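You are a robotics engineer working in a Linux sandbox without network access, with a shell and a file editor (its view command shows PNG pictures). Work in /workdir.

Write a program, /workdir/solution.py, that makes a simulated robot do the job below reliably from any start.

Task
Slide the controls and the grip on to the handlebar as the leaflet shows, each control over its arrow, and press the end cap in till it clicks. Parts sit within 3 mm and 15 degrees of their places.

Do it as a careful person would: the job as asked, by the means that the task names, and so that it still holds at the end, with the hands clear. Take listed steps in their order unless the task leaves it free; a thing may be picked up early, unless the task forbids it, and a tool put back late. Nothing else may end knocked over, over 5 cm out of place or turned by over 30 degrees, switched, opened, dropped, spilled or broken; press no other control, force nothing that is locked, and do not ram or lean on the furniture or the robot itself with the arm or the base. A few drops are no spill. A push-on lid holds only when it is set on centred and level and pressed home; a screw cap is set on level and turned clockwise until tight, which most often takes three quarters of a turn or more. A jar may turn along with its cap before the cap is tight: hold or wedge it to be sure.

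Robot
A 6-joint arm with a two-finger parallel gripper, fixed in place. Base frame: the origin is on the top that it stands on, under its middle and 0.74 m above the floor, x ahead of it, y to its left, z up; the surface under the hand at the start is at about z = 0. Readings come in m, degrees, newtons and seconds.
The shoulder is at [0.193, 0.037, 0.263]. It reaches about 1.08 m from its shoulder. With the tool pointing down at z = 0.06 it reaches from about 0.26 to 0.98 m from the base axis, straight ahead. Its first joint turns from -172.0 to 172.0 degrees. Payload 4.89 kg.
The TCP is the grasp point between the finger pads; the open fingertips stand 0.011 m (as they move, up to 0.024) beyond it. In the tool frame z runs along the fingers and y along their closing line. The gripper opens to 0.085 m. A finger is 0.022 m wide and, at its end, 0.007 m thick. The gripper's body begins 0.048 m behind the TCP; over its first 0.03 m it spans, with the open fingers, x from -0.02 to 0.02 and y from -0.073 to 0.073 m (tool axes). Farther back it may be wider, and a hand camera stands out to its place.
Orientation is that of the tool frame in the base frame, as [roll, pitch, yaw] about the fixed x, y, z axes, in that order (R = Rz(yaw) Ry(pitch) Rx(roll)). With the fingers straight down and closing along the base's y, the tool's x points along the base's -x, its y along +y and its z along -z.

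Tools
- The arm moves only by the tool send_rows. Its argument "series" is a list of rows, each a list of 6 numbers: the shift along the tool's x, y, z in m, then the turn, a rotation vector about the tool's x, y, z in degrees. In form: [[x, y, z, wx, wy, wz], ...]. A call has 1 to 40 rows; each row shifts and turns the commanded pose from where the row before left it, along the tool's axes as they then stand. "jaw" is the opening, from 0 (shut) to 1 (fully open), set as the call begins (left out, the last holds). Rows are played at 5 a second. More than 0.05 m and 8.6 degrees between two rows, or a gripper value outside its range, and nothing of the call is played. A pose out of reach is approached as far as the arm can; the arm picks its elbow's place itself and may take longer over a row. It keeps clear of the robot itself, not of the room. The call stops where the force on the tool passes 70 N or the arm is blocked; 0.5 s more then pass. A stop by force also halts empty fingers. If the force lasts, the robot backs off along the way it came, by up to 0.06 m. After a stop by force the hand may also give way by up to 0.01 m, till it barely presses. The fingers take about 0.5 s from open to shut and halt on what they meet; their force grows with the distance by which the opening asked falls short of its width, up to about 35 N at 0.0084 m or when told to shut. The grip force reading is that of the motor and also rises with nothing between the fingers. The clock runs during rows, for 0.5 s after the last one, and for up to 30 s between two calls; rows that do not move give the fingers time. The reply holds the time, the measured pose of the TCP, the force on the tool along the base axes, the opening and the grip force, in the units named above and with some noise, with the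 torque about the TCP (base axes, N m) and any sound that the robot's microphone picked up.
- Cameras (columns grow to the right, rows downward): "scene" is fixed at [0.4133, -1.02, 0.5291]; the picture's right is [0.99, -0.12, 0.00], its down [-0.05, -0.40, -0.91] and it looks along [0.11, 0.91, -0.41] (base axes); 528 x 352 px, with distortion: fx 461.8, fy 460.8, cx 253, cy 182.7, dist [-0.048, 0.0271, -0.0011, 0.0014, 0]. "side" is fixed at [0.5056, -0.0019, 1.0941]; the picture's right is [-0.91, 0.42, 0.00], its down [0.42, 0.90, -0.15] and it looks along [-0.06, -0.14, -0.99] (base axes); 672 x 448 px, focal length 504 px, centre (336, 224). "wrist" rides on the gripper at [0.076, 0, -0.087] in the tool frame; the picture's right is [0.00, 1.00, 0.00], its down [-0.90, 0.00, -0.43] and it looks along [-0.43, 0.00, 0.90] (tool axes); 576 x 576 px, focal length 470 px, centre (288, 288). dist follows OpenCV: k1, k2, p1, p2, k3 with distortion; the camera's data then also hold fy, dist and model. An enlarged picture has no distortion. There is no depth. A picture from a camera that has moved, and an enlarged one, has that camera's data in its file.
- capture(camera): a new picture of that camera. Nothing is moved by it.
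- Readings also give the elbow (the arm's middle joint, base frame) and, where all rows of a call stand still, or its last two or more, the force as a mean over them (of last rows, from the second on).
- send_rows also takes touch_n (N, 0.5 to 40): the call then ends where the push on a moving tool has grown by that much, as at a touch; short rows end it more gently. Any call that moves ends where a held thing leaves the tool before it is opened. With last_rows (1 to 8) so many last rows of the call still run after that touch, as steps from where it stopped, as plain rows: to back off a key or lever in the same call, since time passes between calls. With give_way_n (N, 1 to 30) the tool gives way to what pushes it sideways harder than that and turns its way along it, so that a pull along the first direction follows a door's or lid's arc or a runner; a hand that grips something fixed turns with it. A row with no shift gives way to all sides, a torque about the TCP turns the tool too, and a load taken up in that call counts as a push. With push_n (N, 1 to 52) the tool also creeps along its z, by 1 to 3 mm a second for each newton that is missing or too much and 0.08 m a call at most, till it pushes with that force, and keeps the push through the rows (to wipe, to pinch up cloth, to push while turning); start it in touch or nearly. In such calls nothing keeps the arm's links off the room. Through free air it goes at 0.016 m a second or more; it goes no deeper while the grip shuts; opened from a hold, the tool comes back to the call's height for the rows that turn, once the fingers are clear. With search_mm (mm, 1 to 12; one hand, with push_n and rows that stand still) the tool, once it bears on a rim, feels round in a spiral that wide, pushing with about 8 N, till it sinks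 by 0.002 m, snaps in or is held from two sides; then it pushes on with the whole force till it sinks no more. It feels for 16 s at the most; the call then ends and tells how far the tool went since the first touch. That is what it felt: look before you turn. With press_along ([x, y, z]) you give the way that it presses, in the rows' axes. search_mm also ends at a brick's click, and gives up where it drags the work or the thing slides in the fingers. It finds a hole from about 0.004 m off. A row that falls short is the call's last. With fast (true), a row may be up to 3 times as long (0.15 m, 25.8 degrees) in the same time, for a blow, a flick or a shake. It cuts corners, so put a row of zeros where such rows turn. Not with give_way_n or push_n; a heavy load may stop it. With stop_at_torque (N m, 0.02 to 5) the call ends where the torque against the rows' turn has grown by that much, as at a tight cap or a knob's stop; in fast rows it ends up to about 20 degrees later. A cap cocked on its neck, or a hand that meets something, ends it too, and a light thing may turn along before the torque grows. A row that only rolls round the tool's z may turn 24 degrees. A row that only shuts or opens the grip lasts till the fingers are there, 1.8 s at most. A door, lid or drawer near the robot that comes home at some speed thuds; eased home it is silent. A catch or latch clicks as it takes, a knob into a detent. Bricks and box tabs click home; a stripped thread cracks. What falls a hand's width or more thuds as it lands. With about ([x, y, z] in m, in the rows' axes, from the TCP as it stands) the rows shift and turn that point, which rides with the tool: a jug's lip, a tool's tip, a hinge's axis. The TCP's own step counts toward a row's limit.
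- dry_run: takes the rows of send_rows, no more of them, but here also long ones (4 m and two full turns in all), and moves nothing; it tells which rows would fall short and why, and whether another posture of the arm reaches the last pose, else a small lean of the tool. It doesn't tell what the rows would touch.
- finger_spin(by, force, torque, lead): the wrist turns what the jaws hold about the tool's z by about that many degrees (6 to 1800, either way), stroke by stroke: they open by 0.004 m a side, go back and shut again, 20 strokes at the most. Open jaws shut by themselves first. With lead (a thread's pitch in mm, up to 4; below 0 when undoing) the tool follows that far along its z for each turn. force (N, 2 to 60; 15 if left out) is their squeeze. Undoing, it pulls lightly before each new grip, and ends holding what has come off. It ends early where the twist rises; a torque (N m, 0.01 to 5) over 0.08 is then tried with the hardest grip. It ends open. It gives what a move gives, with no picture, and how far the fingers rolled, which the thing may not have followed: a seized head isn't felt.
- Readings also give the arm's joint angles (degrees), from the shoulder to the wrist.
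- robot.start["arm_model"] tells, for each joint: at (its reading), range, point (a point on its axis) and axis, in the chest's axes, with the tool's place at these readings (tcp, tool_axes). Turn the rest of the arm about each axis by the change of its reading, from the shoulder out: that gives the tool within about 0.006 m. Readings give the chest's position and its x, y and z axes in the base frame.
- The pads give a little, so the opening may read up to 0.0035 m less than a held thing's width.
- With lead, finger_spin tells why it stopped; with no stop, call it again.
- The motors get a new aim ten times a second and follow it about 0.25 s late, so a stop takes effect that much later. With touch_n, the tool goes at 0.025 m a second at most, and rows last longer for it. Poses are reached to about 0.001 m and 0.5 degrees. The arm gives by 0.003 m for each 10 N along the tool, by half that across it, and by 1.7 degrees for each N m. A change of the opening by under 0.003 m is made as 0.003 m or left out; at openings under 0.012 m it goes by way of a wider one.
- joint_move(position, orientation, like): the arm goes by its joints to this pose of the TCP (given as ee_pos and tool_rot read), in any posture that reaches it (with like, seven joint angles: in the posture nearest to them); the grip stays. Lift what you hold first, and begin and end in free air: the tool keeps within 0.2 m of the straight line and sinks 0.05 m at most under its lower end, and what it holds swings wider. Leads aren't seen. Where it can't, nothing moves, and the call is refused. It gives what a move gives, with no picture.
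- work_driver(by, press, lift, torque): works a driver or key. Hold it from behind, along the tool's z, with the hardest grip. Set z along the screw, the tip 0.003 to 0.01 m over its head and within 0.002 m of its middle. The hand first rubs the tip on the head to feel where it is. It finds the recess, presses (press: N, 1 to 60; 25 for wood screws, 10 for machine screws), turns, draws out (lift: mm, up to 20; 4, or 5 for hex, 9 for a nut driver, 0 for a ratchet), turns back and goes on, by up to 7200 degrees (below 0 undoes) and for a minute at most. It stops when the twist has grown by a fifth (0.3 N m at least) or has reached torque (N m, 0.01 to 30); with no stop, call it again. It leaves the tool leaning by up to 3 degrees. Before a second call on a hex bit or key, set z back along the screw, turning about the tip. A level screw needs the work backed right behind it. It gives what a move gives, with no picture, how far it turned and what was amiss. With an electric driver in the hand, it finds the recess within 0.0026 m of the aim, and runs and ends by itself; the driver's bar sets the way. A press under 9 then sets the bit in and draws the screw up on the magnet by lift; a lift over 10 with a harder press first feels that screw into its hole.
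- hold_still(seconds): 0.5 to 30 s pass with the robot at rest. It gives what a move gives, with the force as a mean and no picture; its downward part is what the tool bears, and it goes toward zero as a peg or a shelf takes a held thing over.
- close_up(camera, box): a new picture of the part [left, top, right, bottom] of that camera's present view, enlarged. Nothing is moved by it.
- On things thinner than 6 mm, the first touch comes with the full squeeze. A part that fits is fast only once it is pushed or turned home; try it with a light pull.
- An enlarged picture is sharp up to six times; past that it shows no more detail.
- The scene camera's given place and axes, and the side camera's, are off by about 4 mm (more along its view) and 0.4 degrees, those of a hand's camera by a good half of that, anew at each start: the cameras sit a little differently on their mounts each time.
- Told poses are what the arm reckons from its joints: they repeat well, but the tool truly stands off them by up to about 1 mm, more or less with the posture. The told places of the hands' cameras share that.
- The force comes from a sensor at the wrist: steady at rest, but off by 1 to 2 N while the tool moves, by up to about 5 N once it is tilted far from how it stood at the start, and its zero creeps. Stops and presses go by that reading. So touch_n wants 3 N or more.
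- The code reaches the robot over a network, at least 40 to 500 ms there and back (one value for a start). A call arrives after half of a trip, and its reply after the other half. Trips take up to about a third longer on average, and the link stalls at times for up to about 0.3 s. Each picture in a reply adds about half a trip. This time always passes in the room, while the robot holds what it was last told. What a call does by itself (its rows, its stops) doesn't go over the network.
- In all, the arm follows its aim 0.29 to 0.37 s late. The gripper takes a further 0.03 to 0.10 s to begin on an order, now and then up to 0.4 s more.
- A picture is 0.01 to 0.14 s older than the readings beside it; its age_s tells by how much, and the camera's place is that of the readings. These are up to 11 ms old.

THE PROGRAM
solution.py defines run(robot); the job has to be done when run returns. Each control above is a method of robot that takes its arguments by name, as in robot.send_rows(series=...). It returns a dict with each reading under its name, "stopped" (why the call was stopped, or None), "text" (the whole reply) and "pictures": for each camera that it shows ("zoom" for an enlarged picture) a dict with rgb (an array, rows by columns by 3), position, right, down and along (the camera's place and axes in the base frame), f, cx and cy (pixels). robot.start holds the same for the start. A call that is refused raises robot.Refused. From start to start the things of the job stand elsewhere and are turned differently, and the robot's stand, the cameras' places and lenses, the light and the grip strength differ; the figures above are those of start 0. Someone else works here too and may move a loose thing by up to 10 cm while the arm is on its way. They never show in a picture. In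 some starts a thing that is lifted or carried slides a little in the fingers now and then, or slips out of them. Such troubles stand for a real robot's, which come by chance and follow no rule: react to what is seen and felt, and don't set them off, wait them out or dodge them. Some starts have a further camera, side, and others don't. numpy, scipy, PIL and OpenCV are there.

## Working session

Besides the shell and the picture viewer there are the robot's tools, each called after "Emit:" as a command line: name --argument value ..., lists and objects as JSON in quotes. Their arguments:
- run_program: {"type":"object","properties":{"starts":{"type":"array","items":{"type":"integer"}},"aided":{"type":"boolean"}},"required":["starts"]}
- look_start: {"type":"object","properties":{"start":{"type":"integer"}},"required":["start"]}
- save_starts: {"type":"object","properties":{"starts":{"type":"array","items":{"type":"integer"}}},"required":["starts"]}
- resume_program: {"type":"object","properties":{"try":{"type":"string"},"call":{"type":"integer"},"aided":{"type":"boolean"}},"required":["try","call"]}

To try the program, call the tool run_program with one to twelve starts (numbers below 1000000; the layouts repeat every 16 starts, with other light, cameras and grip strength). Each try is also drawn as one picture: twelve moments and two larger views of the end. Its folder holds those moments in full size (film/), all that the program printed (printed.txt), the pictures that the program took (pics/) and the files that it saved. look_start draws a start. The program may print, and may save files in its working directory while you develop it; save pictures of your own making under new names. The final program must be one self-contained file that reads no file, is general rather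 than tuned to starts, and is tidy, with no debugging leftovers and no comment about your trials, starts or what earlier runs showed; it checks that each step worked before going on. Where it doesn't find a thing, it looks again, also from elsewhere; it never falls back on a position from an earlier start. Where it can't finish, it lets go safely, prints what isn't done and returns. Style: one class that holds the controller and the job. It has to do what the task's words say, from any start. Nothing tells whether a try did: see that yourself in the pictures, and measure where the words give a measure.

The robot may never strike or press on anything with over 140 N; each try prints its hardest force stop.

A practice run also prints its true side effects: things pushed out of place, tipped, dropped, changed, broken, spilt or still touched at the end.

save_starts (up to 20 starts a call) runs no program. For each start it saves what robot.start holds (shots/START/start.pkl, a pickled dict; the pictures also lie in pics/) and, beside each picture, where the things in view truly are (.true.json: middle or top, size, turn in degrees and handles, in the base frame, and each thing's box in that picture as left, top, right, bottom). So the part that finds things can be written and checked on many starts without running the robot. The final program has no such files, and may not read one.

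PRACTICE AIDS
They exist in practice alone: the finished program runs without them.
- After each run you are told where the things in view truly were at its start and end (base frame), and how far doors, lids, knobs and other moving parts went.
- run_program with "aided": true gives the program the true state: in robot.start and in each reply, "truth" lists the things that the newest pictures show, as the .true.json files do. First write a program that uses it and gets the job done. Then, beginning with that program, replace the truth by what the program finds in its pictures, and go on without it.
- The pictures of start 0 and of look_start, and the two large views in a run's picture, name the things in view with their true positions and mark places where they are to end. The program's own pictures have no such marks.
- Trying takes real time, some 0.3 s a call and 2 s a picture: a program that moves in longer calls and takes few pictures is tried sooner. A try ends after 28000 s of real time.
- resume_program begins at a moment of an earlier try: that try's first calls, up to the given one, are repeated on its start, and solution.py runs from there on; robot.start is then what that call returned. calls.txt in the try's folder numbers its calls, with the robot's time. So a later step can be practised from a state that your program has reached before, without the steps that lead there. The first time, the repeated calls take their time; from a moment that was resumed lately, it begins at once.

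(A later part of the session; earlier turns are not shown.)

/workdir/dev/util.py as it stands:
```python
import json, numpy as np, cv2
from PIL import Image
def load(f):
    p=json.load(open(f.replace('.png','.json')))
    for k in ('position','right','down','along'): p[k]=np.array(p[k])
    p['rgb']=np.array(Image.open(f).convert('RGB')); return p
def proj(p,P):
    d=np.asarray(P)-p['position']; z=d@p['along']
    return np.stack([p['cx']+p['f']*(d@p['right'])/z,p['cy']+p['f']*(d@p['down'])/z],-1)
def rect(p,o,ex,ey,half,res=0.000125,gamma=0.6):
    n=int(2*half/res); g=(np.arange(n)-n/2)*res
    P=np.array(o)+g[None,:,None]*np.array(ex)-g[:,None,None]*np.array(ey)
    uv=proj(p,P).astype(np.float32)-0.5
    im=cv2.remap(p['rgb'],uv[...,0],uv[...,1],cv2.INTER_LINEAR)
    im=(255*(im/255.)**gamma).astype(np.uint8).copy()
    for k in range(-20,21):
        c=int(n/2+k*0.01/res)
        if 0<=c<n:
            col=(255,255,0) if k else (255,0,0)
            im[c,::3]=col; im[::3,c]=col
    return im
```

Emit:
run_program --starts '[17,18,20]'

```text
start 17: the program ran to its end; ended at 898 s after 365 calls; force stops 0; side effects: none; picture: runs/026_start17/film.png
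truly, at the start (base frame, m): clip-on display middle [0.682, -0.394, 0.026], turned 41.0 degrees; bike bell middle [0.416, -0.188, 0.018], turned 117.0 degrees; cut-out brake lever middle [0.68, -0.297, 0.073], turned -126.0 degrees; blue paddle throttle middle [0.211, -0.214, 0.02], turned -176.0 degrees; grip collar middle [0.548, -0.33, 0.014], turned 163.0 degrees; rubber grip middle [0.181, -0.354, 0.054], turned -133.0 degrees; bar end cap middle [0.42, -0.506, 0.012], turned -83.0 degrees; handlebar stand middle [0.44, -0.335, 0.118], turned -180.0 degrees; handlebar kit board middle [0.44, -0.325, 0.005], turned -180.0 degrees; handlebar leaflet middle [0.74, -0.57, 0.133], turned 177.0 degrees
truly, at the end (base frame, m): clip-on display middle [0.44, -0.328, 0.066], turned 179.0 degrees; bike bell middle [0.458, -0.336, 0.082], turned 90.0 degrees; cut-out brake lever middle [0.442, -0.36, 0.147], turned 0.0 degrees; blue paddle throttle middle [0.425, -0.335, 0.114], turned -89.0 degrees; grip collar middle [0.44, -0.336, 0.13], turned -137.0 degrees; rubber grip middle [0.44, -0.336, 0.18], turned 152.0 degrees; bar end cap middle [0.441, -0.336, 0.225], turned -161.0 degrees; handlebar stand middle [0.44, -0.335, 0.118], turned -180.0 degrees; handlebar kit board middle [0.44, -0.325, 0.005], turned -180.0 degrees; handlebar leaflet middle [0.74, -0.57, 0.133], turned 177.0 degrees
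collar: the bar's end can't be seen past it
END real 1046 cpu 82 calls 365 pictures 97 sim 897.2

start 18: the program ran to its end; ended at 1420 s after 737 calls; force stops 0; side effects: none; picture: runs/026_start18/film.png
truly, at the start (base frame, m): clip-on display middle [0.752, -0.385, 0.026], turned 73.0 degrees; bike bell middle [0.55, -0.198, 0.022], turned 27.0 degrees; cut-out brake lever middle [0.672, -0.336, 0.073], turned 168.0 degrees; blue paddle throttle middle [0.196, -0.275, 0.02], turned -165.0 degrees; grip collar middle [0.444, -0.514, 0.005], turned 94.0 degrees; rubber grip middle [0.136, -0.472, 0.045], turned -112.0 degrees; bar end cap middle [0.384, -0.468, 0.012], turned -13.0 degrees; handlebar stand middle [0.44, -0.335, 0.118], turned 180.0 degrees; handlebar kit board middle [0.44, -0.325, 0.004], turned 180.0 degrees; handlebar leaflet middle [0.71, -0.575, 0.133], turned 180.0 degrees
truly, at the end (base frame, m): clip-on display middle [0.44, -0.328, 0.066], turned 179.0 degrees; bike bell middle [0.458, -0.336, 0.082], turned 87.0 degrees; cut-out brake lever middle [0.442, -0.36, 0.147], turned -1.0 degrees; blue paddle throttle middle [0.425, -0.336, 0.114], turned -88.0 degrees; grip collar middle [0.441, -0.335, 0.13], turned 94.0 degrees; rubber grip middle [0.44, -0.335, 0.18], turned -173.0 degrees; bar end cap middle [0.436, -0.329, 0.238], turned -82.0 degrees; handlebar stand middle [0.44, -0.335, 0.118], turned 180.0 degrees; handlebar kit board middle [0.44, -0.325, 0.004], turned -180.0 degrees
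cap: it isn't to be seen
cap: it isn't where it was
cap: it isn't to be seen
cap: it isn't where it was
cap: it isn't to be seen
cap: it isn't to be seen
cap: it isn't to be seen
cap: it isn't to be seen
cap: it isn't to be seen
cap: it isn't to be seen
cap: it isn't to be seen
cap: it isn't to be seen
cap: it isn't to be seen
cap: it isn't to be seen
cap: it isn't to be seen
cap: it isn't to be seen
cap: it isn't to be seen
cap: it isn't to be seen
cap: it isn't to be seen
cap: it isn't to be seen
cap: it isn't to be seen
cap: it isn't to be seen
Not done: the cap isn't fitted: it isn't to be seen
END real 1452 cpu 111 calls 737 pictures 305 sim 1419.5

start 20: the program ran to its end; ended at 1422 s after 826 calls; force stops 0; side effects: none; picture: runs/026_start20/film.png
truly, at the start (base frame, m): clip-on display middle [0.407, -0.04, 0.026], turned 164.0 degrees; bike bell middle [0.538, -0.243, 0.022], turned 131.0 degrees; cut-out brake lever middle [0.411, 0.053, 0.073], turned -130.0 degrees; blue paddle throttle middle [0.691, -0.436, 0.011], turned -134.0 degrees; grip collar middle [0.519, 0.117, 0.012], turned -133.0 degrees; rubber grip middle [0.8, -0.33, 0.054], turned -148.0 degrees; bar end cap middle [0.699, -0.189, 0.021], turned 46.0 degrees; handlebar leaflet middle [0.576, 0.237, 0.133], turned -45.0 degrees; orange shop t-shirt middle [0.185, 0.54, 0.046], its own corners (two of the hem, then the upper outer ends) [[0.271, 0.616, 0.007], [0.19, 0.511, 0.006], [0.184, 0.682, 0.011], [0.285, 0.541, 0.006]], the middle of its top edge [0.072, 0.465, 0.008], 13% lying open; shirt crate middle [0.17, 0.537, 0.055], turned -45.0 degrees
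truly, at the end (base frame, m): clip-on display middle [0.593, -0.128, 0.066], turned -46.0 degrees; bike bell middle [0.586, -0.11, 0.082], turned -138.0 degrees; cut-out brake lever middle [0.614, -0.105, 0.147], turned 134.0 degrees; blue paddle throttle middle [0.609, -0.134, 0.114], turned 46.0 degrees; grip collar middle [0.598, -0.124, 0.13], turned -43.0 degrees; rubber grip middle [0.598, -0.123, 0.18], turned -160.0 degrees; bar end cap middle [0.586, -0.119, 0.238], turned 9.0 degrees
throttle: it isn't in the fingers as it should be
throttle: the arm didn't arrive (stopped in row 4: the held thing left the tool; the commanded pose is now the measured one)
cap: it isn't to be seen
cap: it isn't to be seen
cap: it isn't where it was
cap: it isn't where it was
cap: it isn't to be seen
cap: it isn't to be seen
cap: it isn't where it was
cap: it isn't where it was
cap: it isn't to be seen
cap: it isn't where it was
cap: it isn't where it was
cap: it isn't to be seen
cap: it isn't where it was
cap: it isn't to be seen
cap: it isn't where it was
cap: it isn't where it was
cap: it isn't to be seen
cap: it isn't where it was
cap: it isn't where it was
cap: it isn't to be seen
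cap: it isn't where it was
cap: it isn't to be seen
Not done: the cap isn't fitted: it isn't to be seen
END real 1548 cpu 123 calls 826 pictures 337 sim 1421.4
```

```bash
cd /workdir; for s in 17 18 20; do echo == $s; awk '/FIT cap/{f=1} f' runs/026_start$s/full.txt | head -60 | cut -c1-210; done
```

```text
== 17
  FIT cap call 312 t 772.8
    #313 t777 n10  p[418.8, -498.3, 205.1] F[0.9, -0.2, -0.9] w85.3   
  spot time 0.0 pic 314
    #316 t781 n9  p[514.4, -478.4, 154.8] F[-0.4, -0.6, 0.8] w85.3   
    #318 t788 n23  p[349.1, -437.6, 154.4] F[1.1, 0.1, -0.4] w85.3   
LOCATE cap merit 0.94 share 0.95 [420.3, -506.2, 22.7] yaw 176.8 up [0.1, 0.4] tilt 179.6  (0.2s)
PLAN cap cost -4.7 lean -52 az -0 w 32.0 open 48 q [-87.0, 49.0, 119.0, 175.0, 38.0, -80.0] RESTAGE (2.1s)
    #320 t793 n4 {'jaw': 0.56} p[349.1, -437.7, 154.6] F[1.3, 0.5, -0.3] w48.3   
    #321 t796 n8  p[361.8, -502.9, 60.9] F[2.3, 0.1, -1.8] w48.3   
    #323 t798 n2  p[381.9, -504.0, 46.7] F[1.3, -0.5, -1.9] w48.3   
    #324 t801 n10 {'touch_n': 6.0} p[410.0, -505.2, 25.2] F[1.6, -0.2, -2.1] w48.3   
    #325 t803 n4 {'jaw': 0.0} p[410.0, -505.2, 24.7] F[1.8, 0.0, -1.8] w31.6   
  TAKE share [0.89] shift [0.9, 0.4, 0.0] w 0.0316
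    #326 t805 n6  p[409.8, -504.7, 74.8] F[2.4, -0.5, -2.6] w31.6   
  HOLD cap change [1.0, 0.7, -0.6, 0.1, -0.4, 0.0] shares [0.75, 0.62, 0.7, 0.22, 0.59, 0.0, 0.18, 0.28, 0.27] in tool [-5.2, 0.8, 9.0] axis -0.3 [420.1, -504.5, 73.4] yaw 176.8 up [-0.4, 0.3] tilt 179.5 
    #328 t813 n26  p[633.3, -267.3, 85.0] F[-1.1, -0.6, 1.5] w31.6   
    #329 t815 n4  p[633.4, -267.2, 46.7] F[-1.2, -0.7, 0.8] w31.6   
    #330 t818 n13 {'touch_n': 3.5} p[633.7, -267.1, 35.3] F[-1.0, -0.6, 1.5] w31.6 STOP row 13: touch  
    #331 t821 n4 {'jaw': 0.49} p[633.7, -267.1, 35.3] F[-1.3, -0.3, 1.0] w42.4   
    #332 t823 n7  p[670.2, -267.3, 83.5] F[-1.3, -0.5, 0.6] w42.4   
    #333 t825 n5  p[614.8, -265.7, 218.0] F[-0.2, -0.4, -0.2] w42.4   
    #334 t828 n4 {'jaw': 1.0} p[614.8, -265.8, 218.0] F[-0.3, -0.4, 0.1] w85.3   
  spot time 0.0 pic 335
    #337 t832 n10  p[593.2, -172.3, 167.7] F[1.0, -0.1, -0.1] w85.3   
    #339 t837 n12  p[715.8, -239.9, 167.4] F[-0.8, 0.2, 0.6] w85.3   
LOCATE cap merit 0.79 share 0.73 [632.9, -267.7, 24.3] yaw -92.4 up [83.2, 6.7] tilt 90.3  (0.7s)
PLAN cap cost -3.7 lean -30 az -0 w 32.0 open 48 q [-49.0, 40.0, 124.0, 185.0, 68.0, -44.0] direct (1.7s)
    #341 t842 n4 {'jaw': 0.56} p[715.8, -239.9, 167.5] F[-0.5, 0.0, 1.1] w48.3   
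    #342 t849 n31  p[566.5, -267.6, 88.0] F[1.4, -0.1, -1.4] w48.3   
    #344 t851 n2  p[578.8, -266.8, 67.7] F[0.7, -0.2, -1.2] w48.3   
    #345 t854 n9 {'touch_n': 6.0} p[597.0, -267.1, 36.8] F[1.4, 0.4, -0.5] w48.3   
    #346 t856 n4 {'jaw': 0.0} p[596.9, -267.2, 36.6] F[1.4, 0.3, -0.9] w31.6   
  TAKE share [0.91] shift [-0.3, 0.1, 0.0] w 0.0316
    #347 t858 n5  p[597.1, -267.5, 86.2] F[1.6, -0.5, -2.3] w31.6   
  HOLD cap change [0.8, 1.2, 0.1, -0.0, -0.1, 0.0] shares [0.87] in tool [-24.9, 0.9, 27.9] axis -0.1 [632.7, -266.7, 74.7] yaw 179.8 up [89.6, -0.0] tilt 90.4 
    #349 t865 n23  p[530.3, -345.0, 281.6] F[-0.4, -0.7, -0.6] w31.6   
  BAR moved [-0.21, -0.58] share 1.0
  HOLD cap change [-1.0, -0.4, -0.2, 0.1, 0.2, -0.0] shares [1.0] in tool [-24.6, 0.5, 28.8] axis -0.2 [524.4, -333.7, 245.9] yaw -60.3 up [-0.2, 0.0] tilt 0.2 
    #352 t869 n5  p[446.3, -346.3, 281.4] F[-1.2, -0.9, -0.6] w31.6   
    #353 t870 n3  p[446.4, -346.2, 281.3] F[-1.3, -0.5, -0.7] w31.6   
  MOUNT cost 1.2 drop 0 lean 60 az 120 q [-58.0, 42.0, 66.0, 48.0, 88.0, 1.0]
    #354 t872 n3  p[446.3, -346.1, 265.9] F[-0.9, -0.6, -0.4] w31.6   
    #355 t877 n18 {'touch_n': 3.5} p[446.4, -345.8, 254.1] F[-0.7, -0.6, -0.8] w31.6   
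  THREAD True [-0.3, -0.4, 218.3] yaw 120.1 up [0.2, 0.0] tilt 0.2
    #356 t878 n1 {'touch_n': 5.0} p[446.4, -346.0, 250.9] F[-0.8, -1.1, -0.7] w31.6   
    #357 t880 n5 {'touch_n': 4.0} p[446.3, -345.8, 249.2] F[-0.8, -0.8, 0.1] w31.6 STOP row 5: touch  
    #358 t882 n2 {'touch_n': 4.0} p[446.3, -345.8, 249.1] F[-1.1, -0.8, 2.6] w31.6   
    #359 t884 n4 {'jaw': 0.47} p[446.4, -345.9, 247.3] F[-1.0, -0.2, -0.5] w40.5  HEARD snap 
    #360 t886 n7  p[446.4, -345.9, 307.2] F[-0.6, -0.9, -1.0] w40.5   
    #361 t890 n15  p[497.0, -232.4, 362.1] F[-0.7, -1.1, 0.7] w40.5   
    #362 t893 n4 {'jaw': 1.0} p[496.8, -232.6, 361.7] F[-0.3, -1.3, 1.2] w85.3   
    #364 t897 n13  p[542.6, -392.0, 360.8] F[-0.7, 0.2, 0.7] w85.3   
SEAT cap shares [0.97] [-0.2, 0.3, 0.4] yaw 1.1 up [0.4, -1.1] tilt 1.2  (11s)
END real 1046 cpu 82 calls 365 pictures 97 sim 897.2
== 18
  FIT cap call 266 t 574.7
    #267 t578 n11  p[384.2, -471.6, 206.0] F[-0.3, 0.6, 1.4] w85.0   
  spot time 0.0 pic 268
    #270 t583 n14  p[477.5, -468.6, 158.3] F[-0.2, -1.2, 1.7] w85.0   
    #272 t590 n24  p[335.8, -383.8, 158.9] F[-0.3, 0.0, 1.3] w85.0   
LOCATE cap merit 0.98 share 0.75 [384.0, -468.3, -0.4] yaw 9.0 up [0.0, 0.0] tilt 0.0  (0.7s)
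PLAN cap cost -6.4 lean -0 az -53 w 32.0 open 48 q [-69.0, 35.0, 113.0, 148.0, 90.0, -78.0] direct (1.8s)
    #274 t595 n4 {'jaw': 0.56} p[335.8, -383.8, 158.9] F[-0.4, 0.2, 1.5] w47.9   
    #275 t598 n12  p[384.4, -468.2, 97.2] F[-0.1, 0.1, 0.8] w47.9   
    #277 t600 n2  p[384.0, -467.8, 73.4] F[0.0, -0.1, 0.9] w47.9   
    #278 t602 n9 {'touch_n': 6.0} p[384.2, -467.9, 37.0] F[0.0, -0.3, 0.9] w47.9   
    #279 t604 n4 {'jaw': 0.0} p[384.1, -467.8, 36.7] F[0.1, -0.1, 1.1] w32.0   
  TAKE share [1.0] shift [0.1, 0.4, 0.0] w 0.032
    #280 t606 n6  p[384.1, -468.1, 86.9] F[0.1, 0.0, 0.4] w32.0   
  HOLD cap change [3.2, 0.6, -3.6, -0.0, 0.1, -0.1] shares [0.97] in tool [-3.2, 0.5, 40.6] axis 0.0 [387.1, -467.2, 46.3] yaw 8.9 up [-0.1, -0.0] tilt 0.1 
    #282 t611 n15  p[477.4, -332.5, 287.0] F[0.0, -0.7, 0.5] w32.0   
  BAR moved [0.15, -0.08] share 1.0
  HOLD cap change [3.7, -0.1, -4.1, 0.0, -0.1, -0.0] shares [0.91] in tool [-6.9, 0.3, 44.7] axis 0.0 [481.0, -338.1, 242.2] yaw -60.0 up [-0.2, -0.0] tilt 0.2 
    #285 t613 n3  p[436.8, -329.6, 291.0] F[0.7, -0.5, 0.6] w32.0   
    #286 t615 n3  p[436.4, -329.5, 290.8] F[0.2, -0.6, 0.7] w32.0   
  MOUNT cost 0.0 drop 0 lean 0 az 119 q [-57.0, 5.0, 113.0, 118.0, 90.0, 3.0]
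    #287 t616 n3  p[436.3, -329.5, 275.0] F[0.0, -0.6, 1.1] w32.0   
    #288 t621 n18 {'touch_n': 3.5} p[436.1, -329.4, 263.3] F[0.1, -0.9, 1.2] w32.0   
  THREAD True [0.5, 0.0, 218.6] yaw 120.3 up [0.2, -0.0] tilt 0.2
    #289 t622 n1 {'touch_n': 5.0} p[436.0, -329.3, 262.5] F[0.2, -0.8, 1.6] w32.0 STOP row 1: touch  
    #290 t623 n6 {'touch_n': 4.0} p[436.1, -329.4, 262.5] F[0.0, -0.7, 2.0] w32.0 STOP row 4: touch  
    #291 t625 n6 {'touch_n': 4.0} p[436.1, -329.4, 262.5] F[0.1, -0.7, 2.3] w32.0 STOP row 4: touch  
    #292 t626 n4 {'jaw': 0.47} p[436.1, -329.4, 262.5] F[-0.1, -0.8, 1.2] w40.3   
    #293 t629 n7  p[436.2, -329.5, 322.9] F[-0.1, -0.6, 0.1] w40.3   
    #294 t631 n5  p[412.4, -224.7, 366.3] F[-0.8, -0.6, 1.7] w40.3   
    #295 t633 n4 {'jaw': 1.0} p[412.5, -224.8, 366.3] F[-0.8, -0.5, 1.8] w85.3   
    #297 t637 n13  p[551.5, -307.4, 365.7] F[-0.2, -1.0, 2.2] w85.3   
SEAT cap shares [0.0, 0.23, 0.21, 0.0] None  (7s)
    #300 t640 n7  p[628.1, -338.7, 392.5] F[-0.4, 0.5, -0.2] w85.3   
  spot time 0.0 pic 301
    #302 t644 n13  p[256.9, -296.8, 392.4] F[0.1, 0.1, 0.1] w85.3   
  spot time 0.1 pic 303
    #304 t648 n18  p[361.5, -113.6, 383.4] F[-0.5, -1.0, 0.7] w85.3   
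  spot time 0.0 pic 305
    #306 t652 n9  p[353.7, -295.7, 364.3] F[-0.1, 0.1, 0.6] w85.3   
  SPOT cap 0.41 [567.2, -464.6, 5.8] yaw 135.0 up [56.2, 0.0] tilt 56.2 
  spot time 0.1 pic 307
    #308 t655 n9  p[630.7, -205.7, 374.7] F[-0.4, -0.7, 0.9] w85.3   
  spot time 0.0 pic 309
    #310 t660 n20  p[229.7, -348.6, 364.0] F[0.2, -0.3, 0.6] w85.3   
  spot time 0.0 pic 311
    #312 t664 n12  p[573.8, -472.8, 206.0] F[-0.8, 0.3, 0.7] w85.3   
  LOST cap
  spot time 0.0 pic 313
    #314 t666 n6  p[521.7, -459.4, 381.1] F[0.0, 0.8, -0.2] w85.3   
  spot time 0.0 pic 315
    #316 t668 n4  p[524.7, -337.2, 382.8] F[0.1, 0.9, -0.1] w85.3   
  spot time 0.0 pic 317
    #318 t672 n10  p[198.5, -379.6, 382.8] F[1.0, 0.0, -1.3] w85.3   
  spot time 0.0 pic 319
    #320 t675 n9  p[423.2, -147.4, 392.1] F[0.1, 0.0, -0.4] w85.3   
  spot time 0.0 pic 321
    #322 t678 n9  p[426.8, -459.0, 389.3] F[-0.1, 0.5, 0.9] w85.3   
  spot time 0.1 pic 323
    #324 t681 n11  p[749.5, -229.1, 391.9] F[0.0, -0.2, -0.5] w85.3   
== 20
  FIT cap call 327 t 666.9
    #328 t670 n8  p[698.3, -188.3, 210.3] F[-1.1, -0.6, -0.3] w85.2   
  spot time 0.0 pic 329
    #331 t672 n6  p[699.5, -279.2, 163.1] F[-0.6, 1.6, 0.0] w85.2   
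    #333 t675 n12  p[618.3, -234.0, 162.3] F[-1.1, 1.1, -0.3] w85.2   
LOCATE cap merit 0.98 share 0.70 [697.9, -187.7, 8.5] yaw 21.8 up [0.0, 0.0] tilt 0.0  (0.6s)
PLAN cap cost -6.4 lean -0 az 36 w 32.0 open 48 q [-28.0, 42.0, 95.0, 137.0, 90.0, -50.0] direct (0.8s)
    #335 t679 n4 {'jaw': 0.56} p[618.3, -234.0, 162.4] F[-1.0, 1.5, -0.2] w48.4   
    #336 t681 n8  p[697.6, -188.1, 105.9] F[-0.8, 0.2, 0.1] w48.4   
    #338 t682 n2  p[697.3, -188.5, 81.9] F[-1.1, 0.5, 0.0] w48.4   
    #339 t685 n10 {'touch_n': 6.0} p[696.7, -188.4, 46.7] F[-0.4, 0.2, 0.3] w48.4   
    #340 t687 n4 {'jaw': 0.0} p[696.2, -189.1, 47.1] F[-0.2, 0.4, 0.0] w31.6   
  TAKE share [1.0] shift [-1.0, -1.2, -0.0] w 0.0316
    #341 t689 n6  p[696.3, -189.2, 96.2] F[-1.0, 0.7, -0.1] w31.6   
  HOLD cap change [3.2, -0.1, -2.6, -0.1, -0.0, -0.1] shares [0.91] in tool [-4.0, -0.2, 41.2] axis 0.0 [700.0, -188.0, 55.0] yaw 21.7 up [-0.0, -0.1] tilt 0.1 
    #343 t691 n6  p[631.1, -120.7, 287.3] F[-0.2, 0.4, -0.7] w31.6   
  BAR moved [-0.13, -0.42] share 1.0
  HOLD cap change [6.7, -0.4, -7.4, -0.1, -0.2, -0.0] shares [0.98] in tool [-10.8, -0.6, 48.6] axis 0.1 [641.2, -124.1, 238.7] yaw -15.5 up [0.2, -0.1] tilt 0.2 
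    #346 t693 n3  p[585.3, -119.0, 294.5] F[-0.4, 0.4, -0.5] w31.6   
    #347 t694 n3  p[585.3, -119.2, 294.5] F[0.0, 0.5, -0.5] w31.6   
  MOUNT cost 0.0 drop 0 lean 0 az 18 q [-27.0, 10.0, 107.0, 117.0, 90.0, -12.0]
    #348 t696 n3  p[585.2, -119.1, 278.6] F[-0.6, 0.3, 0.3] w31.6   
    #349 t700 n18 {'touch_n': 3.5} p[585.6, -119.2, 266.9] F[-0.4, 0.5, 0.2] w31.6   
  THREAD True [0.3, 0.0, 218.3] yaw 30.1 up [0.2, -0.1] tilt 0.2
    #350 t701 n1 {'touch_n': 5.0} p[585.2, -119.0, 264.8] F[-0.6, 0.1, 0.2] w31.6   
    #351 t702 n5 {'touch_n': 4.0} p[585.4, -119.1, 263.7] F[-0.4, 0.5, 0.4] w31.6 STOP row 5: touch  
    #352 t704 n4 {'touch_n': 4.0} p[585.4, -119.1, 263.7] F[-0.5, 0.2, 0.4] w31.6 STOP row 4: touch  
    #353 t706 n4 {'jaw': 0.47} p[585.4, -119.1, 263.7] F[-0.8, 0.4, 0.0] w40.4   
    #354 t708 n7  p[584.7, -119.0, 324.3] F[-0.2, 0.2, -0.9] w40.4   
    #355 t710 n6  p[515.3, -44.9, 362.4] F[-0.9, -0.1, -0.5] w40.4   
    #356 t712 n4 {'jaw': 1.0} p[515.3, -45.0, 362.3] F[-1.1, 0.4, -0.5] w85.2   
    #358 t715 n13  p[673.3, -42.5, 361.0] F[-0.1, -1.3, -0.1] w85.2   
SEAT cap shares [0.14, 0.09, 0.08, 0.18] None  (9s)
    #361 t719 n13  p[584.8, -281.7, 388.0] F[-1.2, 0.9, -0.7] w85.2   
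  spot time 0.0 pic 362
    #363 t722 n9  p[448.3, -15.5, 386.6] F[-0.6, 1.2, -0.2] w85.2   
  spot time 0.1 pic 364
    #365 t725 n10  p[685.4, -276.2, 386.2] F[-1.5, 1.2, -0.4] w85.2   
  spot time 0.0 pic 366
    #367 t728 n6  p[486.6, -260.9, 386.0] F[-1.0, 0.8, 0.1] w85.2   
  spot time 0.1 pic 368
    #369 t732 n14  p[675.5, 4.1, 375.5] F[-0.4, 0.4, 0.0] w85.2   
  spot time 0.0 pic 370
    #371 t735 n14  p[378.5, 23.0, 382.8] F[-0.6, 0.6, -0.4] w85.2   
  spot time 0.0 pic 372
    #373 t740 n20  p[792.1, -290.9, 374.2] F[-0.5, 0.3, -0.1] w85.2   
  spot time 0.0 pic 374
    #375 t743 n8  p[594.7, -505.1, 385.4] F[-0.2, 0.0, 0.2] w85.2   
  spot time 0.0 pic 376
cap: it isn't to be seen
    #377 t746 n8  p[537.3, -257.9, 383.3] F[0.1, 0.3, 0.2] w85.2   
  SPOT cap 0.59 [646.7, 0.0, 16.0] yaw 135.0 up [90.0, 0.0] tilt 90.0 
  spot time 0.1 pic 378
    #379 t748 n8  p[460.3, 11.5, 387.4] F[0.0, -0.2, -0.2] w85.2   
  LOST cap
  spot time 0.0 pic 380
    #381 t752 n12  p[727.8, -271.3, 386.5] F[-0.4, 2.0, 0.0] w85.2   
  spot time 0.0 pic 382
    #383 t754 n9  p[534.1, -282.5, 377.6] F[-0.5, 0.5, 0.2] w85.2   
  spot time 0.0 pic 384
```

View /workdir/runs/026_start18/film.png

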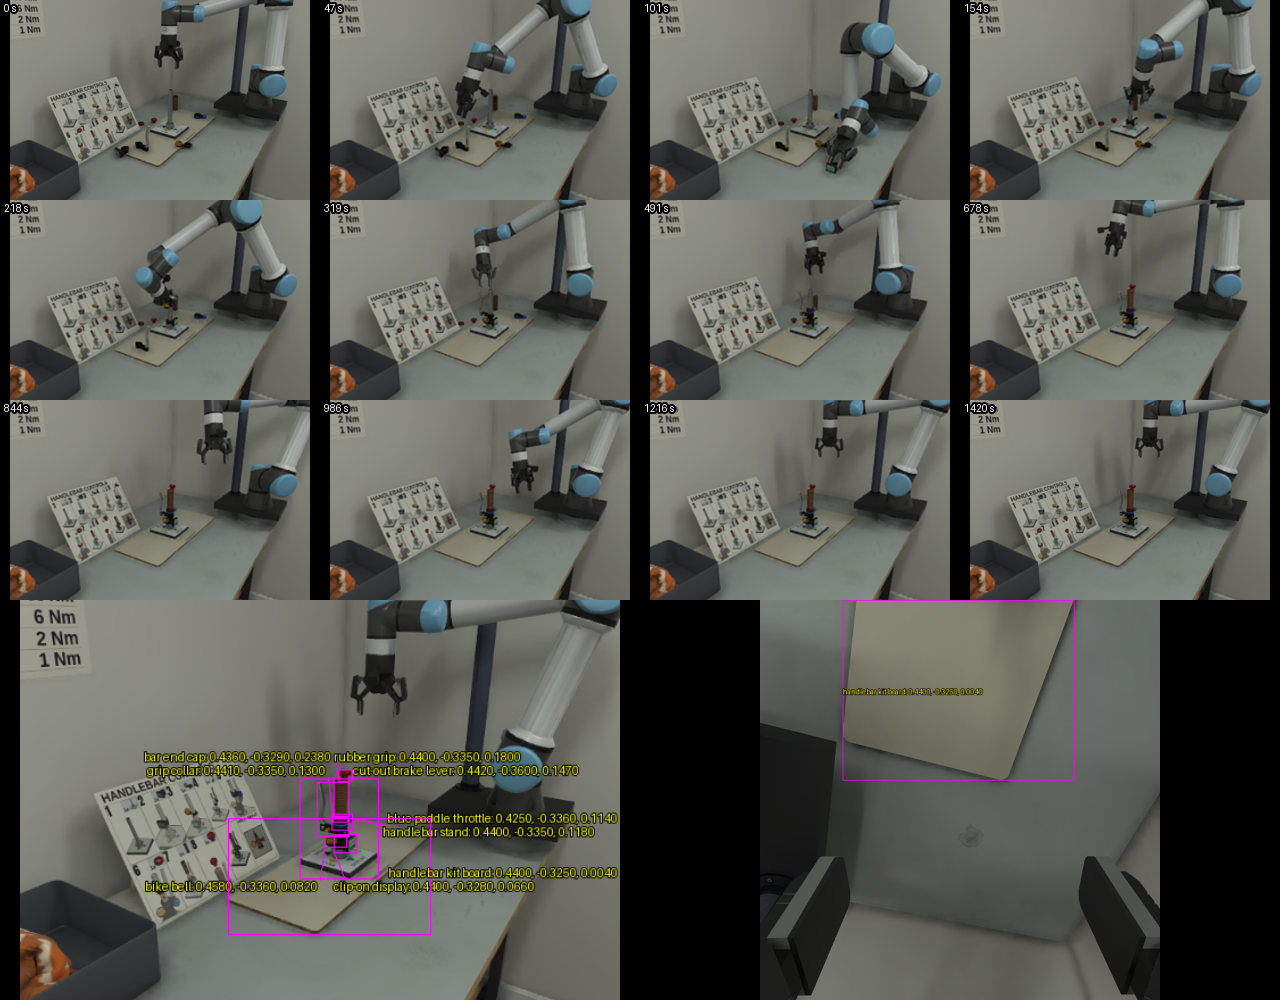

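```bash
cd /workdir; cat dev/vis.py dev/ov.py; for s in 17 18 20; do python3 dev/ov.py /workdir/runs/026_start$s | grep -n -E "cap|collar" | head -20; done; grep -h -E "HOLD (collar|cap)" runs/026*/full.txt runs/025*/full.txt | cut -c1-220
```

```text
import zlib,sys,json,glob,pickle,time; sys.path.insert(0,'/workdir/dev')
from util import load
from PIL import Image
_src=''.join(open(f).read() for f in sorted(glob.glob('/workdir/src/[a-y]_*.py'))); open('/tmp/all.py','w').write(_src); exec(compile(_src,'/tmp/all.py','exec'))
PAL=np.array([[200,200,200],[0,0,0],[255,220,0],[140,80,30],[255,0,0],[0,80,255],[0,200,0],[120,120,120]],np.uint8)
NAMES={'display':'clip-on display','bell':'bike bell','lever':'cut-out brake lever','throttle':'blue paddle throttle','collar':'grip collar','grip':'rubber grip','cap':'bar end cap'}
OFF={'display':7.5,'bell':18,'lever':24.5,'throttle':15.7}
def true_pose(n,t):
    a=np.radians(t['yaw']); c=np.array(t['centre'][:2])+OFF.get(n,0)*MM*np.array([-np.sin(a),np.cos(a)])
    return frame([*c,t['foot_top_z'][0]])@turn(z=t['yaw']-90)
def overlay(shape,pose,v,reach=1.5e-3):
    im=(255*np.clip(v.raw/ max(1,np.percentile(v.raw,97))*0.9,0,1)**0.6).astype(np.uint8).copy()
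    im[v.hidden>0]=im[v.hidden>0]//2+np.array([60,0,60],np.uint8)
    m=edge_matches(shape,pose,v,reach)
    if len(m.points):
      at=project(v,apply(pose,m.points))[0]
      for p,q,s in zip(at,m.found,m.strength):
        if s>0.2: cv2.line(im,tuple(np.round(p*16).astype(int).tolist()),tuple(np.round((p+(q-p)*5)*16).astype(int).tolist()),(255,255,0),1,cv2.LINE_AA,4)
        cv2.circle(im,tuple(np.round(p*16).astype(int).tolist()),20,(0,255,0) if s>0.2 else (255,0,255),-1,cv2.LINE_AA,4)
    return im
def sheet(ims,cols,size,out='/workdir/pics/a.png'):
    ims=[cv2.resize(i,(size,size),interpolation=cv2.INTER_AREA) for i in ims]
    ims+=[np.zeros_like(ims[0])]*(-len(ims)%cols)
    Image.fromarray(np.vstack([np.hstack(ims[k:k+cols]) for k in range(0,len(ims),cols)])).save(out)
def show(T): return f"{np.round(T[:3,3]*1000,1)} yaw {heading(T[:3,0]):.1f} up {np.round(np.degrees(np.arcsin(T[2,:2])),1)} tilt {angle(T[:3,2],UP):.1f}"
def run_dir(k):
    return k if '/' in str(k) else glob.glob(f'/workdir/runs/{int(k):03d}_*')[0]
def log_of(k):
    d=run_dir(k); L=pickle.load(open(d+'/log.pkl','rb'))
    files=sorted(f for f in glob.glob(d+'/pics/*.png') if not f.split('/')[-1].startswith('000_'))
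    return d,L,files
def view_of(files,a):
    best=None
    for f in files:
        if f not in _J: _J[f]=json.load(open(f[:-4]+'.json'))
        j=_J[f]; T=a.get('skew',np.eye(4))@frame(j['position'],np.c_[j['right'],j['down'],j['along']])@a['fix']
        e=np.abs(T-a['tool']@a['lens']).max()+1e-7*abs(int(f.split('/')[-1][:3])-a['n'])
        if best is None or e<best[0]: best=(e,f)
    p=load(best[1]); v=make_view(p,a['white'],a['dist']); v.told=v.pose.copy(); v.pose=a.get('skew',np.eye(4))@v.pose@a['fix']; v.tool=a['tool']; v.file=best[1]
    v.hidden=np.unpackbits(a['hidden'])[:v.labels.size].reshape(v.labels.shape)
    if 'behind' in a: v.behind=np.frombuffer(zlib.decompress(a['behind']),np.uint8).reshape(v.labels.shape).copy()
    return v
_J={}
def shape_of(n): return {'stand':LABEL,'bore':BORE}.get(n) or SHAPES[n]
def state_of(e,start=0):
    class R: pass
    r=R(); r.start=pickle.load(open(f'/workdir/shots/{start}/start.pkl','rb')); h=HandlebarFitter(r)
    if 'state' in e: h.__dict__.update(e['state']); return h
    h.kit,h.stand,h.loose,h.fitted=e['kit'],e['stand'],dict(e['loose']),dict(e['fitted']); h.merits={n:.7 for n in h.loose}
    h.tool=h.asked=e['views'][0]['tool']; h.joints=joints_for(h.tool); h.lens=e['views'][0]['lens']; return h
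def why(h,joints,opening,things,load=None):
    if joints is None: return 'unreachable'
    tool,balls=arm_at(joints); hand=hand_at(round(opening,3)); local=apply(inv(tool),things.points); g=box_gaps(local,hand.boxes)-things.room
    return dict(hand_room=h.room_gaps(apply(tool,hand.points)).min(),arm_room=np.min(h.room_gaps(balls[:,:3])-balls[:,3]),arm_things=np.min(things.tree.query(balls[:,:3])[0]-balls[:,3]),hand_things=g.min(),at=np.round(local[g.argmin()]*1000).tolist(),self=np.min(box_gaps(apply(inv(tool),balls[:13,:3]),hand.boxes)-balls[:13,3]))
def mm(d): return {k:(round(v*1000,1) if isinstance(v,float) else v) for k,v in d.items()} if isinstance(d,dict) else d
# usage: ov.py run [indices...]   lists or overlays log entries
exec(open('/workdir/dev/vis.py').read())
d,L,files=log_of(sys.argv[1])
if len(sys.argv)==2:
    print(' '.join(f"{i}:{e['kind']}/{e['name']}" for i,e in enumerate(L)))
else:
    ims=[]
    for i in sys.argv[2:]:
        e=L[int(i)]
        for a in e['views']:
            v=view_of(files,a); print(i,e['kind'],e['name'],v.file[-14:],v.raw.shape)
            ims.append(overlay(shape_of(e['name']),e['pose'],v) if e['pose'] is not None else PAL[v.labels])
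    c=min(len(ims),3 if len(ims)<10 else 4); sheet(ims,c,min(700,1700//c))
1:0:stand/stand 1:survey/ 2:survey/ 3:survey/ 4:fit/display 5:survey/ 6:locate/display 7:near/display 8:hold/display 9:survey/ 10:locate/display 11:near/display 12:hold/display 13:bar/bore 14:hold/display 15:seat/display 16:fit/bell 17:survey/ 18:locate/bell 19:near/bell 20:hold/bell 21:bar/bore 22:hold/bell 23:seat/bell 24:fit/lever 25:survey/ 26:locate/lever 27:near/lever 28:hold/lever 29:bar/bore 30:hold/lever 31:seat/lever 32:fit/throttle 33:survey/ 34:locate/throttle 35:near/throttle 36:hold/throttle 37:bar/bore 38:hold/throttle 39:seat/throttle 40:fit/collar 41:survey/ 42:locate/collar 43:near/collar 44:hold/collar 45:error/the_bar's_end_ 46:survey/ 47:locate/collar 48:near/collar 49:hold/collar 50:bar/bore 51:hold/collar 52:seat/collar 53:fit/grip 54:survey/ 55:locate/grip 56:near/grip 57:hold/grip 58:bar/bore 59:hold/grip 60:seat/grip 61:fit/cap 62:survey/ 63:locate/cap 64:near/cap 65:hold/cap 66:survey/ 67:locate/cap 68:near/cap 69:hold/cap 70:bar/bore 71:hold/cap 72:seat/cap
1:0:stand/stand 1:survey/ 2:survey/ 3:fit/display 4:survey/ 5:locate/display 6:near/display 7:hold/display 8:survey/ 9:locate/display 10:near/display 11:hold/display 12:bar/bore 13:hold/display 14:seat/display 15:fit/bell 16:survey/ 17:locate/bell 18:near/bell 19:hold/bell 20:bar/bore 21:hold/bell 22:seat/bell 23:fit/lever 24:survey/ 25:locate/lever 26:near/lever 27:hold/lever 28:bar/bore 29:hold/lever 30:seat/lever 31:fit/throttle 32:survey/ 33:locate/throttle 34:near/throttle 35:hold/throttle 36:bar/bore 37:hold/throttle 38:seat/throttle 39:fit/collar 40:survey/ 41:locate/collar 42:near/collar 43:hold/collar 44:bar/bore 45:hold/collar 46:seat/collar 47:fit/grip 48:survey/ 49:locate/grip 50:near/grip 51:hold/grip 52:bar/bore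 53:hold/grip 54:seat/grip 55:fit/cap 56:survey/ 57:locate/cap 58:near/cap 59:hold/cap 60:bar/bore 61:hold/cap 62:seat/cap 63:survey/ 64:survey/ 65:survey/ 66:survey/ 67:survey/ 68:survey/ 69:error/the_camera_can 70:survey/ 71:survey/ 72:survey/ 73:survey/ 74:survey/ 75:survey/ 76:survey/ 77:survey/ 78:survey/ 79:error/it_isn't_to_be 80:survey/ 81:survey/ 82:survey/ 83:survey/ 84:survey/ 85:survey/ 86:survey/ 87:survey/ 88:survey/ 89:survey/ 90:survey/ 91:survey/ 92:error/the_camera_can 93:error/it_isn't_where 94:survey/ 95:survey/ 96:survey/ 97:survey/ 98:survey/ 99:survey/ 100:survey/ 101:error/it_isn't_to_be 102:survey/ 103:survey/ 104:survey/ 105:survey/ 106:survey/ 107:survey/ 108:survey/ 109:survey/ 110:survey/ 111:survey/ 112:survey/ 113:survey/ 114:error/the_camera_can 115:error/it_isn't_where 116:survey/ 117:survey/ 118:survey/ 119:survey/ 120:survey/ 121:survey/ 122:survey/ 123:error/it_isn't_to_be 124:survey/ 125:survey/ 126:survey/ 127:survey/ 128:survey/ 129:survey/ 130:survey/ 131:survey/ 132:survey/ 133:survey/ 134:survey/ 135:survey/ 136:error/the_camera_can 137:error/it_isn't_to_be 138:survey/ 139:survey/ 140:survey/ 141:survey/ 142:survey/ 143:survey/ 144:survey/ 145:error/it_isn't_to_be 146:survey/ 147:survey/ 148:survey/ 149:survey/ 150:survey/ 151:survey/ 152:survey/ 153:survey/ 154:survey/ 155:survey/ 156:survey/ 157:survey/ 158:error/the_camera_can 159:error/it_isn't_to_be 160:survey/ 161:survey/ 162:survey/ 163:survey/ 164:survey/ 165:survey/ 166:survey/ 167:error/it_isn't_to_be 168:survey/ 169:survey/ 170:survey/ 171:survey/ 172:survey/ 173:survey/ 174:survey/ 175:survey/ 176:survey/ 177:survey/ 178:survey/ 179:survey/ 180:error/the_camera_can 181:error/it_isn't_to_be 182:survey/ 183:survey/ 184:survey/ 185:survey/ 186:survey/ 187:survey/ 188:survey/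 189:error/it_isn't_to_be 190:survey/ 191:survey/ 192:survey/ 193:survey/ 194:survey/ 195:survey/ 196:survey/ 197:survey/ 198:survey/ 199:survey/ 200:survey/ 201:survey/ 202:error/the_camera_can 203:error/it_isn't_to_be 204:survey/ 205:survey/ 206:survey/ 207:survey/ 208:survey/ 209:survey/ 210:survey/ 211:error/it_isn't_to_be 212:survey/ 213:survey/ 214:survey/ 215:survey/ 216:survey/ 217:survey/ 218:survey/ 219:survey/ 220:survey/ 221:survey/ 222:survey/ 223:survey/ 224:error/the_camera_can 225:error/it_isn't_to_be 226:survey/ 227:survey/ 228:survey/ 229:survey/ 230:survey/ 231:survey/ 232:survey/ 233:error/it_isn't_to_be 234:survey/ 235:survey/ 236:survey/ 237:survey/ 238:survey/ 239:survey/ 240:survey/ 241:survey/ 242:survey/ 243:survey/ 244:survey/ 245:survey/ 246:error/the_camera_can 247:error/it_isn't_to_be 248:survey/ 249:survey/ 250:survey/ 251:survey/ 252:survey/ 253:survey/ 254:survey/ 255:error/it_isn't_to_be 256:survey/ 257:survey/ 258:survey/ 259:survey/ 260:survey/ 261:survey/ 262:survey/ 263:survey/ 264:survey/ 265:survey/ 266:survey/ 267:survey/ 268:error/the_camera_can 269:error/it_isn't_to_be 270:survey/ 271:survey/ 272:survey/ 273:survey/ 274:survey/ 275:survey/ 276:survey/ 277:error/it_isn't_to_be 278:survey/ 279:survey/ 280:survey/ 281:survey/ 282:survey/ 283:survey/ 284:survey/ 285:survey/ 286:survey/ 287:survey/ 288:survey/ 289:survey/ 290:error/the_camera_can 291:error/it_isn't_to_be 292:survey/ 293:survey/ 294:survey/ 295:survey/ 296:survey/ 297:survey/ 298:survey/ 299:error/it_isn't_to_be 300:survey/ 301:survey/ 302:survey/ 303:survey/ 304:survey/ 305:survey/ 306:survey/ 307:survey/ 308:survey/ 309:survey/ 310:survey/ 311:survey/ 312:error/the_camera_can 313:error/it_isn't_to_be 314:error/the_cap_isn't_
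1:0:stand/stand 1:survey/ 2:survey/ 3:survey/ 4:survey/ 5:fit/display 6:survey/ 7:locate/display 8:near/display 9:hold/display 10:bar/bore 11:hold/display 12:seat/display 13:fit/bell 14:survey/ 15:locate/bell 16:near/bell 17:hold/bell 18:bar/bore 19:hold/bell 20:seat/bell 21:fit/lever 22:survey/ 23:locate/lever 24:near/lever 25:hold/lever 26:bar/bore 27:hold/lever 28:seat/lever 29:fit/throttle 30:survey/ 31:locate/throttle 32:near/throttle 33:hold/throttle 34:survey/ 35:locate/throttle 36:near/throttle 37:error/it_isn't_in_th 38:survey/ 39:survey/ 40:locate/throttle 41:near/throttle 42:hold/throttle 43:error/the_arm_didn't 44:survey/ 45:survey/ 46:locate/throttle 47:near/throttle 48:hold/throttle 49:bar/bore 50:hold/throttle 51:seat/throttle 52:fit/collar 53:survey/ 54:locate/collar 55:near/collar 56:hold/collar 57:bar/bore 58:hold/collar 59:bar/bore 60:hold/collar 61:seat/collar 62:fit/grip 63:survey/ 64:locate/grip 65:near/grip 66:hold/grip 67:bar/bore 68:hold/grip 69:seat/grip 70:fit/cap 71:survey/ 72:locate/cap 73:near/cap 74:hold/cap 75:bar/bore 76:hold/cap 77:seat/cap 78:survey/ 79:survey/ 80:survey/ 81:survey/ 82:survey/ 83:survey/ 84:survey/ 85:survey/ 86:error/it_isn't_to_be 87:survey/ 88:survey/ 89:survey/ 90:survey/ 91:survey/ 92:survey/ 93:survey/ 94:survey/ 95:error/it_isn't_to_be 96:survey/ 97:survey/ 98:survey/ 99:survey/ 100:survey/ 101:survey/ 102:survey/ 103:survey/ 104:survey/ 105:survey/ 106:error/it_isn't_where 107:survey/ 108:survey/ 109:survey/ 110:survey/ 111:survey/ 112:survey/ 113:survey/ 114:survey/ 115:survey/ 116:error/it_isn't_where 117:survey/ 118:survey/ 119:survey/ 120:survey/ 121:survey/ 122:survey/ 123:survey/ 124:survey/ 125:survey/ 126:survey/ 127:survey/ 128:survey/ 129:survey/ 130:survey/ 131:error/it_isn't_to_be 132:survey/ 133:survey/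 134:survey/ 135:survey/ 136:survey/ 137:survey/ 138:error/the_camera_can 139:survey/ 140:error/it_isn't_to_be 141:survey/ 142:survey/ 143:survey/ 144:survey/ 145:survey/ 146:survey/ 147:survey/ 148:error/it_isn't_where 149:survey/ 150:survey/ 151:survey/ 152:survey/ 153:survey/ 154:survey/ 155:survey/ 156:survey/ 157:survey/ 158:survey/ 159:survey/ 160:error/it_isn't_where 161:survey/ 162:survey/ 163:survey/ 164:survey/ 165:survey/ 166:survey/ 167:survey/ 168:survey/ 169:error/it_isn't_to_be 170:survey/ 171:survey/ 172:survey/ 173:survey/ 174:survey/ 175:survey/ 176:error/the_camera_can 177:survey/ 178:survey/ 179:survey/ 180:survey/ 181:survey/ 182:survey/ 183:error/it_isn't_where 184:survey/ 185:survey/ 186:survey/ 187:survey/ 188:survey/ 189:survey/ 190:survey/ 191:survey/ 192:survey/ 193:survey/ 194:survey/ 195:error/it_isn't_where 196:survey/ 197:survey/ 198:survey/ 199:survey/ 200:survey/ 201:survey/ 202:survey/ 203:survey/ 204:survey/ 205:survey/ 206:survey/ 207:survey/ 208:survey/ 209:survey/ 210:error/it_isn't_to_be 211:survey/ 212:survey/ 213:survey/ 214:survey/ 215:survey/ 216:survey/ 217:survey/ 218:error/it_isn't_where 219:survey/ 220:survey/ 221:survey/ 222:survey/ 223:survey/ 224:survey/ 225:survey/ 226:survey/ 227:error/it_isn't_to_be 228:survey/ 229:survey/ 230:survey/ 231:survey/ 232:survey/ 233:survey/ 234:survey/ 235:survey/ 236:survey/ 237:survey/ 238:error/it_isn't_where 239:survey/ 240:survey/ 241:survey/ 242:survey/ 243:survey/ 244:survey/ 245:survey/ 246:survey/ 247:survey/ 248:survey/ 249:survey/ 250:error/it_isn't_where 251:survey/ 252:survey/ 253:survey/ 254:survey/ 255:survey/ 256:survey/ 257:survey/ 258:survey/ 259:survey/ 260:survey/ 261:survey/ 262:survey/ 263:survey/ 264:survey/ 265:error/it_isn't_to_be 266:survey/ 267:survey/ 268:survey/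 269:survey/ 270:survey/ 271:survey/ 272:error/the_camera_can 273:survey/ 274:survey/ 275:survey/ 276:survey/ 277:survey/ 278:survey/ 279:error/it_isn't_where 280:survey/ 281:survey/ 282:survey/ 283:survey/ 284:survey/ 285:survey/ 286:survey/ 287:survey/ 288:survey/ 289:survey/ 290:survey/ 291:error/it_isn't_where 292:survey/ 293:survey/ 294:survey/ 295:survey/ 296:survey/ 297:survey/ 298:survey/ 299:survey/ 300:survey/ 301:survey/ 302:survey/ 303:survey/ 304:survey/ 305:survey/ 306:error/it_isn't_to_be 307:survey/ 308:survey/ 309:survey/ 310:survey/ 311:survey/ 312:survey/ 313:survey/ 314:error/it_isn't_where 315:survey/ 316:survey/ 317:survey/ 318:survey/ 319:survey/ 320:survey/ 321:survey/ 322:survey/ 323:error/it_isn't_to_be 324:error/the_cap_isn't_
  HOLD collar change [-0.1, 1.3, 2.5, 0.2, -0.1, 0.2] shares [1.0] in tool [-10.7, 0.7, 22.5] axis -0.2 [546.8, -329.2, 60.9] yaw 29.7 up [0.1, 0.2] tilt 0.2 
  HOLD collar change [-0.3, 0.7, 2.2, -0.1, 0.4, -0.0] shares [1.0] in tool [-9.7, 0.6, 24.0] axis -0.0 [562.8, -144.0, 51.8] yaw -61.1 up [-0.5, -0.1] tilt 0.5 
  HOLD collar change [0.0, 0.0, 0.4, -0.1, 0.1, 0.0] shares [1.0] in tool [-9.4, 0.6, 23.7] axis 0.1 [489.1, -335.6, 246.6] yaw -0.3 up [-0.3, -0.1] tilt 0.3 
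  HOLD cap change [1.0, 0.7, -0.6, 0.1, -0.4, 0.0] shares [0.75, 0.62, 0.7, 0.22, 0.59, 0.0, 0.18, 0.28, 0.27] in tool [-5.2, 0.8, 9.0] axis -0.3 [420.1, -504.5, 73.4] yaw 176.8 up [-0.4, 0.3] tilt 179.5 
  HOLD cap change [0.8, 1.2, 0.1, -0.0, -0.1, 0.0] shares [0.87] in tool [-24.9, 0.9, 27.9] axis -0.1 [632.7, -266.7, 74.7] yaw 179.8 up [89.6, -0.0] tilt 90.4 
  HOLD cap change [-1.0, -0.4, -0.2, 0.1, 0.2, -0.0] shares [1.0] in tool [-24.6, 0.5, 28.8] axis -0.2 [524.4, -333.7, 245.9] yaw -60.3 up [-0.2, 0.0] tilt 0.2 
  HOLD collar change [-0.1, -0.4, 1.8, 0.0, 0.5, 0.1] shares [1.0] in tool [-10.5, 0.1, 23.8] axis -0.1 [444.3, -514.4, 51.9] yaw -179.8 up [-0.5, 0.0] tilt 0.5 
  HOLD collar change [-0.0, 0.1, 0.4, 0.1, 0.3, -0.0] shares [1.0] in tool [-10.2, 0.2, 23.6] axis -0.1 [392.4, -317.6, 246.4] yaw -180.0 up [-0.3, 0.1] tilt 0.3 
  HOLD cap change [3.2, 0.6, -3.6, -0.0, 0.1, -0.1] shares [0.97] in tool [-3.2, 0.5, 40.6] axis 0.0 [387.1, -467.2, 46.3] yaw 8.9 up [-0.1, -0.0] tilt 0.1 
  HOLD cap change [3.7, -0.1, -4.1, 0.0, -0.1, -0.0] shares [0.91] in tool [-6.9, 0.3, 44.7] axis 0.0 [481.0, -338.1, 242.2] yaw -60.0 up [-0.2, -0.0] tilt 0.2 
  HOLD collar change [0.0, -0.7, 0.5, -0.6, -0.7, 0.0] shares [0.92] in tool [-14.9, -0.4, 18.5] axis 0.5 [516.7, 117.4, 57.2] yaw -134.0 up [26.0, -0.6] tilt 26.0 
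  HOLD collar change [3.1, -0.1, 0.9, -0.1, 1.3, 0.0] shares [0.93] in tool [-15.1, -0.5, 15.2] axis 0.6 [644.7, -162.6, 247.3] yaw -45.8 up [-1.1, -0.2] tilt 1.2 
  HOLD collar change [-2.3, -0.0, -4.8, 0.1, -1.3, -0.0] shares [0.96] in tool [-18.7, -0.6, 19.2] axis 0.5 [639.4, -158.4, 240.9] yaw -45.8 up [1.2, 0.0] tilt 1.2 
  HOLD cap change [3.2, -0.1, -2.6, -0.1, -0.0, -0.1] shares [0.91] in tool [-4.0, -0.2, 41.2] axis 0.0 [700.0, -188.0, 55.0] yaw 21.7 up [-0.0, -0.1] tilt 0.1 
  HOLD cap change [6.7, -0.4, -7.4, -0.1, -0.2, -0.0] shares [0.98] in tool [-10.8, -0.6, 48.6] axis 0.1 [641.2, -124.1, 238.7] yaw -15.5 up [0.2, -0.1] tilt 0.2 
  HOLD collar change [-0.6, -0.5, -0.0, -0.0, 3.1, -0.1] shares [0.93] in tool [-13.1, -0.6, 23.6] axis -0.1 [337.1, -598.6, 59.3] yaw 149.4 up [-3.1, -0.0] tilt 3.1 TRUE [337.0, -599.0] z[58.0, 69.0] yaw 133.0 tilt 0
  HOLD collar change [0.2, -0.0, 0.0, -0.1, -1.0, 0.0] shares [0.72, 0.85] in tool [-13.2, -0.6, 23.4] axis 0.1 [288.6, -476.9, 246.1] yaw -149.8 up [0.8, 0.0] tilt 0.8 TRUE [289.0, -477.0] z[244.0, 256.0] yaw -166.0 til
  HOLD cap change [-0.6, -0.8, -1.5, -0.6, 15.3, 0.1] shares [0.74, 0.73, 0.72, 0.73, 0.73, 0.0, 0.76, 0.39, 0.79] in tool [1.2, -0.6, 39.3] axis 0.4 [441.1, -561.0, 57.8] yaw -2.0 up [-15.3, -0.6] tilt 15.3 TRUE [442.0,
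  HOLD cap change [0.1, -0.1, -3.4, 0.3, 11.8, 0.1] shares [0.88] in tool [-4.1, -0.7, 42.2] axis -0.2 [265.4, -610.0, 55.2] yaw 65.3 up [-11.8, 0.4] tilt 11.8 TRUE [265.0, -610.0] z[58.0, 83.0] yaw 17.0 tilt 1
  HOLD cap change [-1.0, 0.0, 0.8, 0.2, 1.2, -0.0] shares [0.83] in tool [-3.2, -0.6, 41.3] axis -0.4 [373.1, -459.1, 246.7] yaw -59.9 up [-1.0, 0.3] tilt 1.1 TRUE [372.0, -457.0] z[245.0, 277.0] yaw -107.0 tilt 12
```

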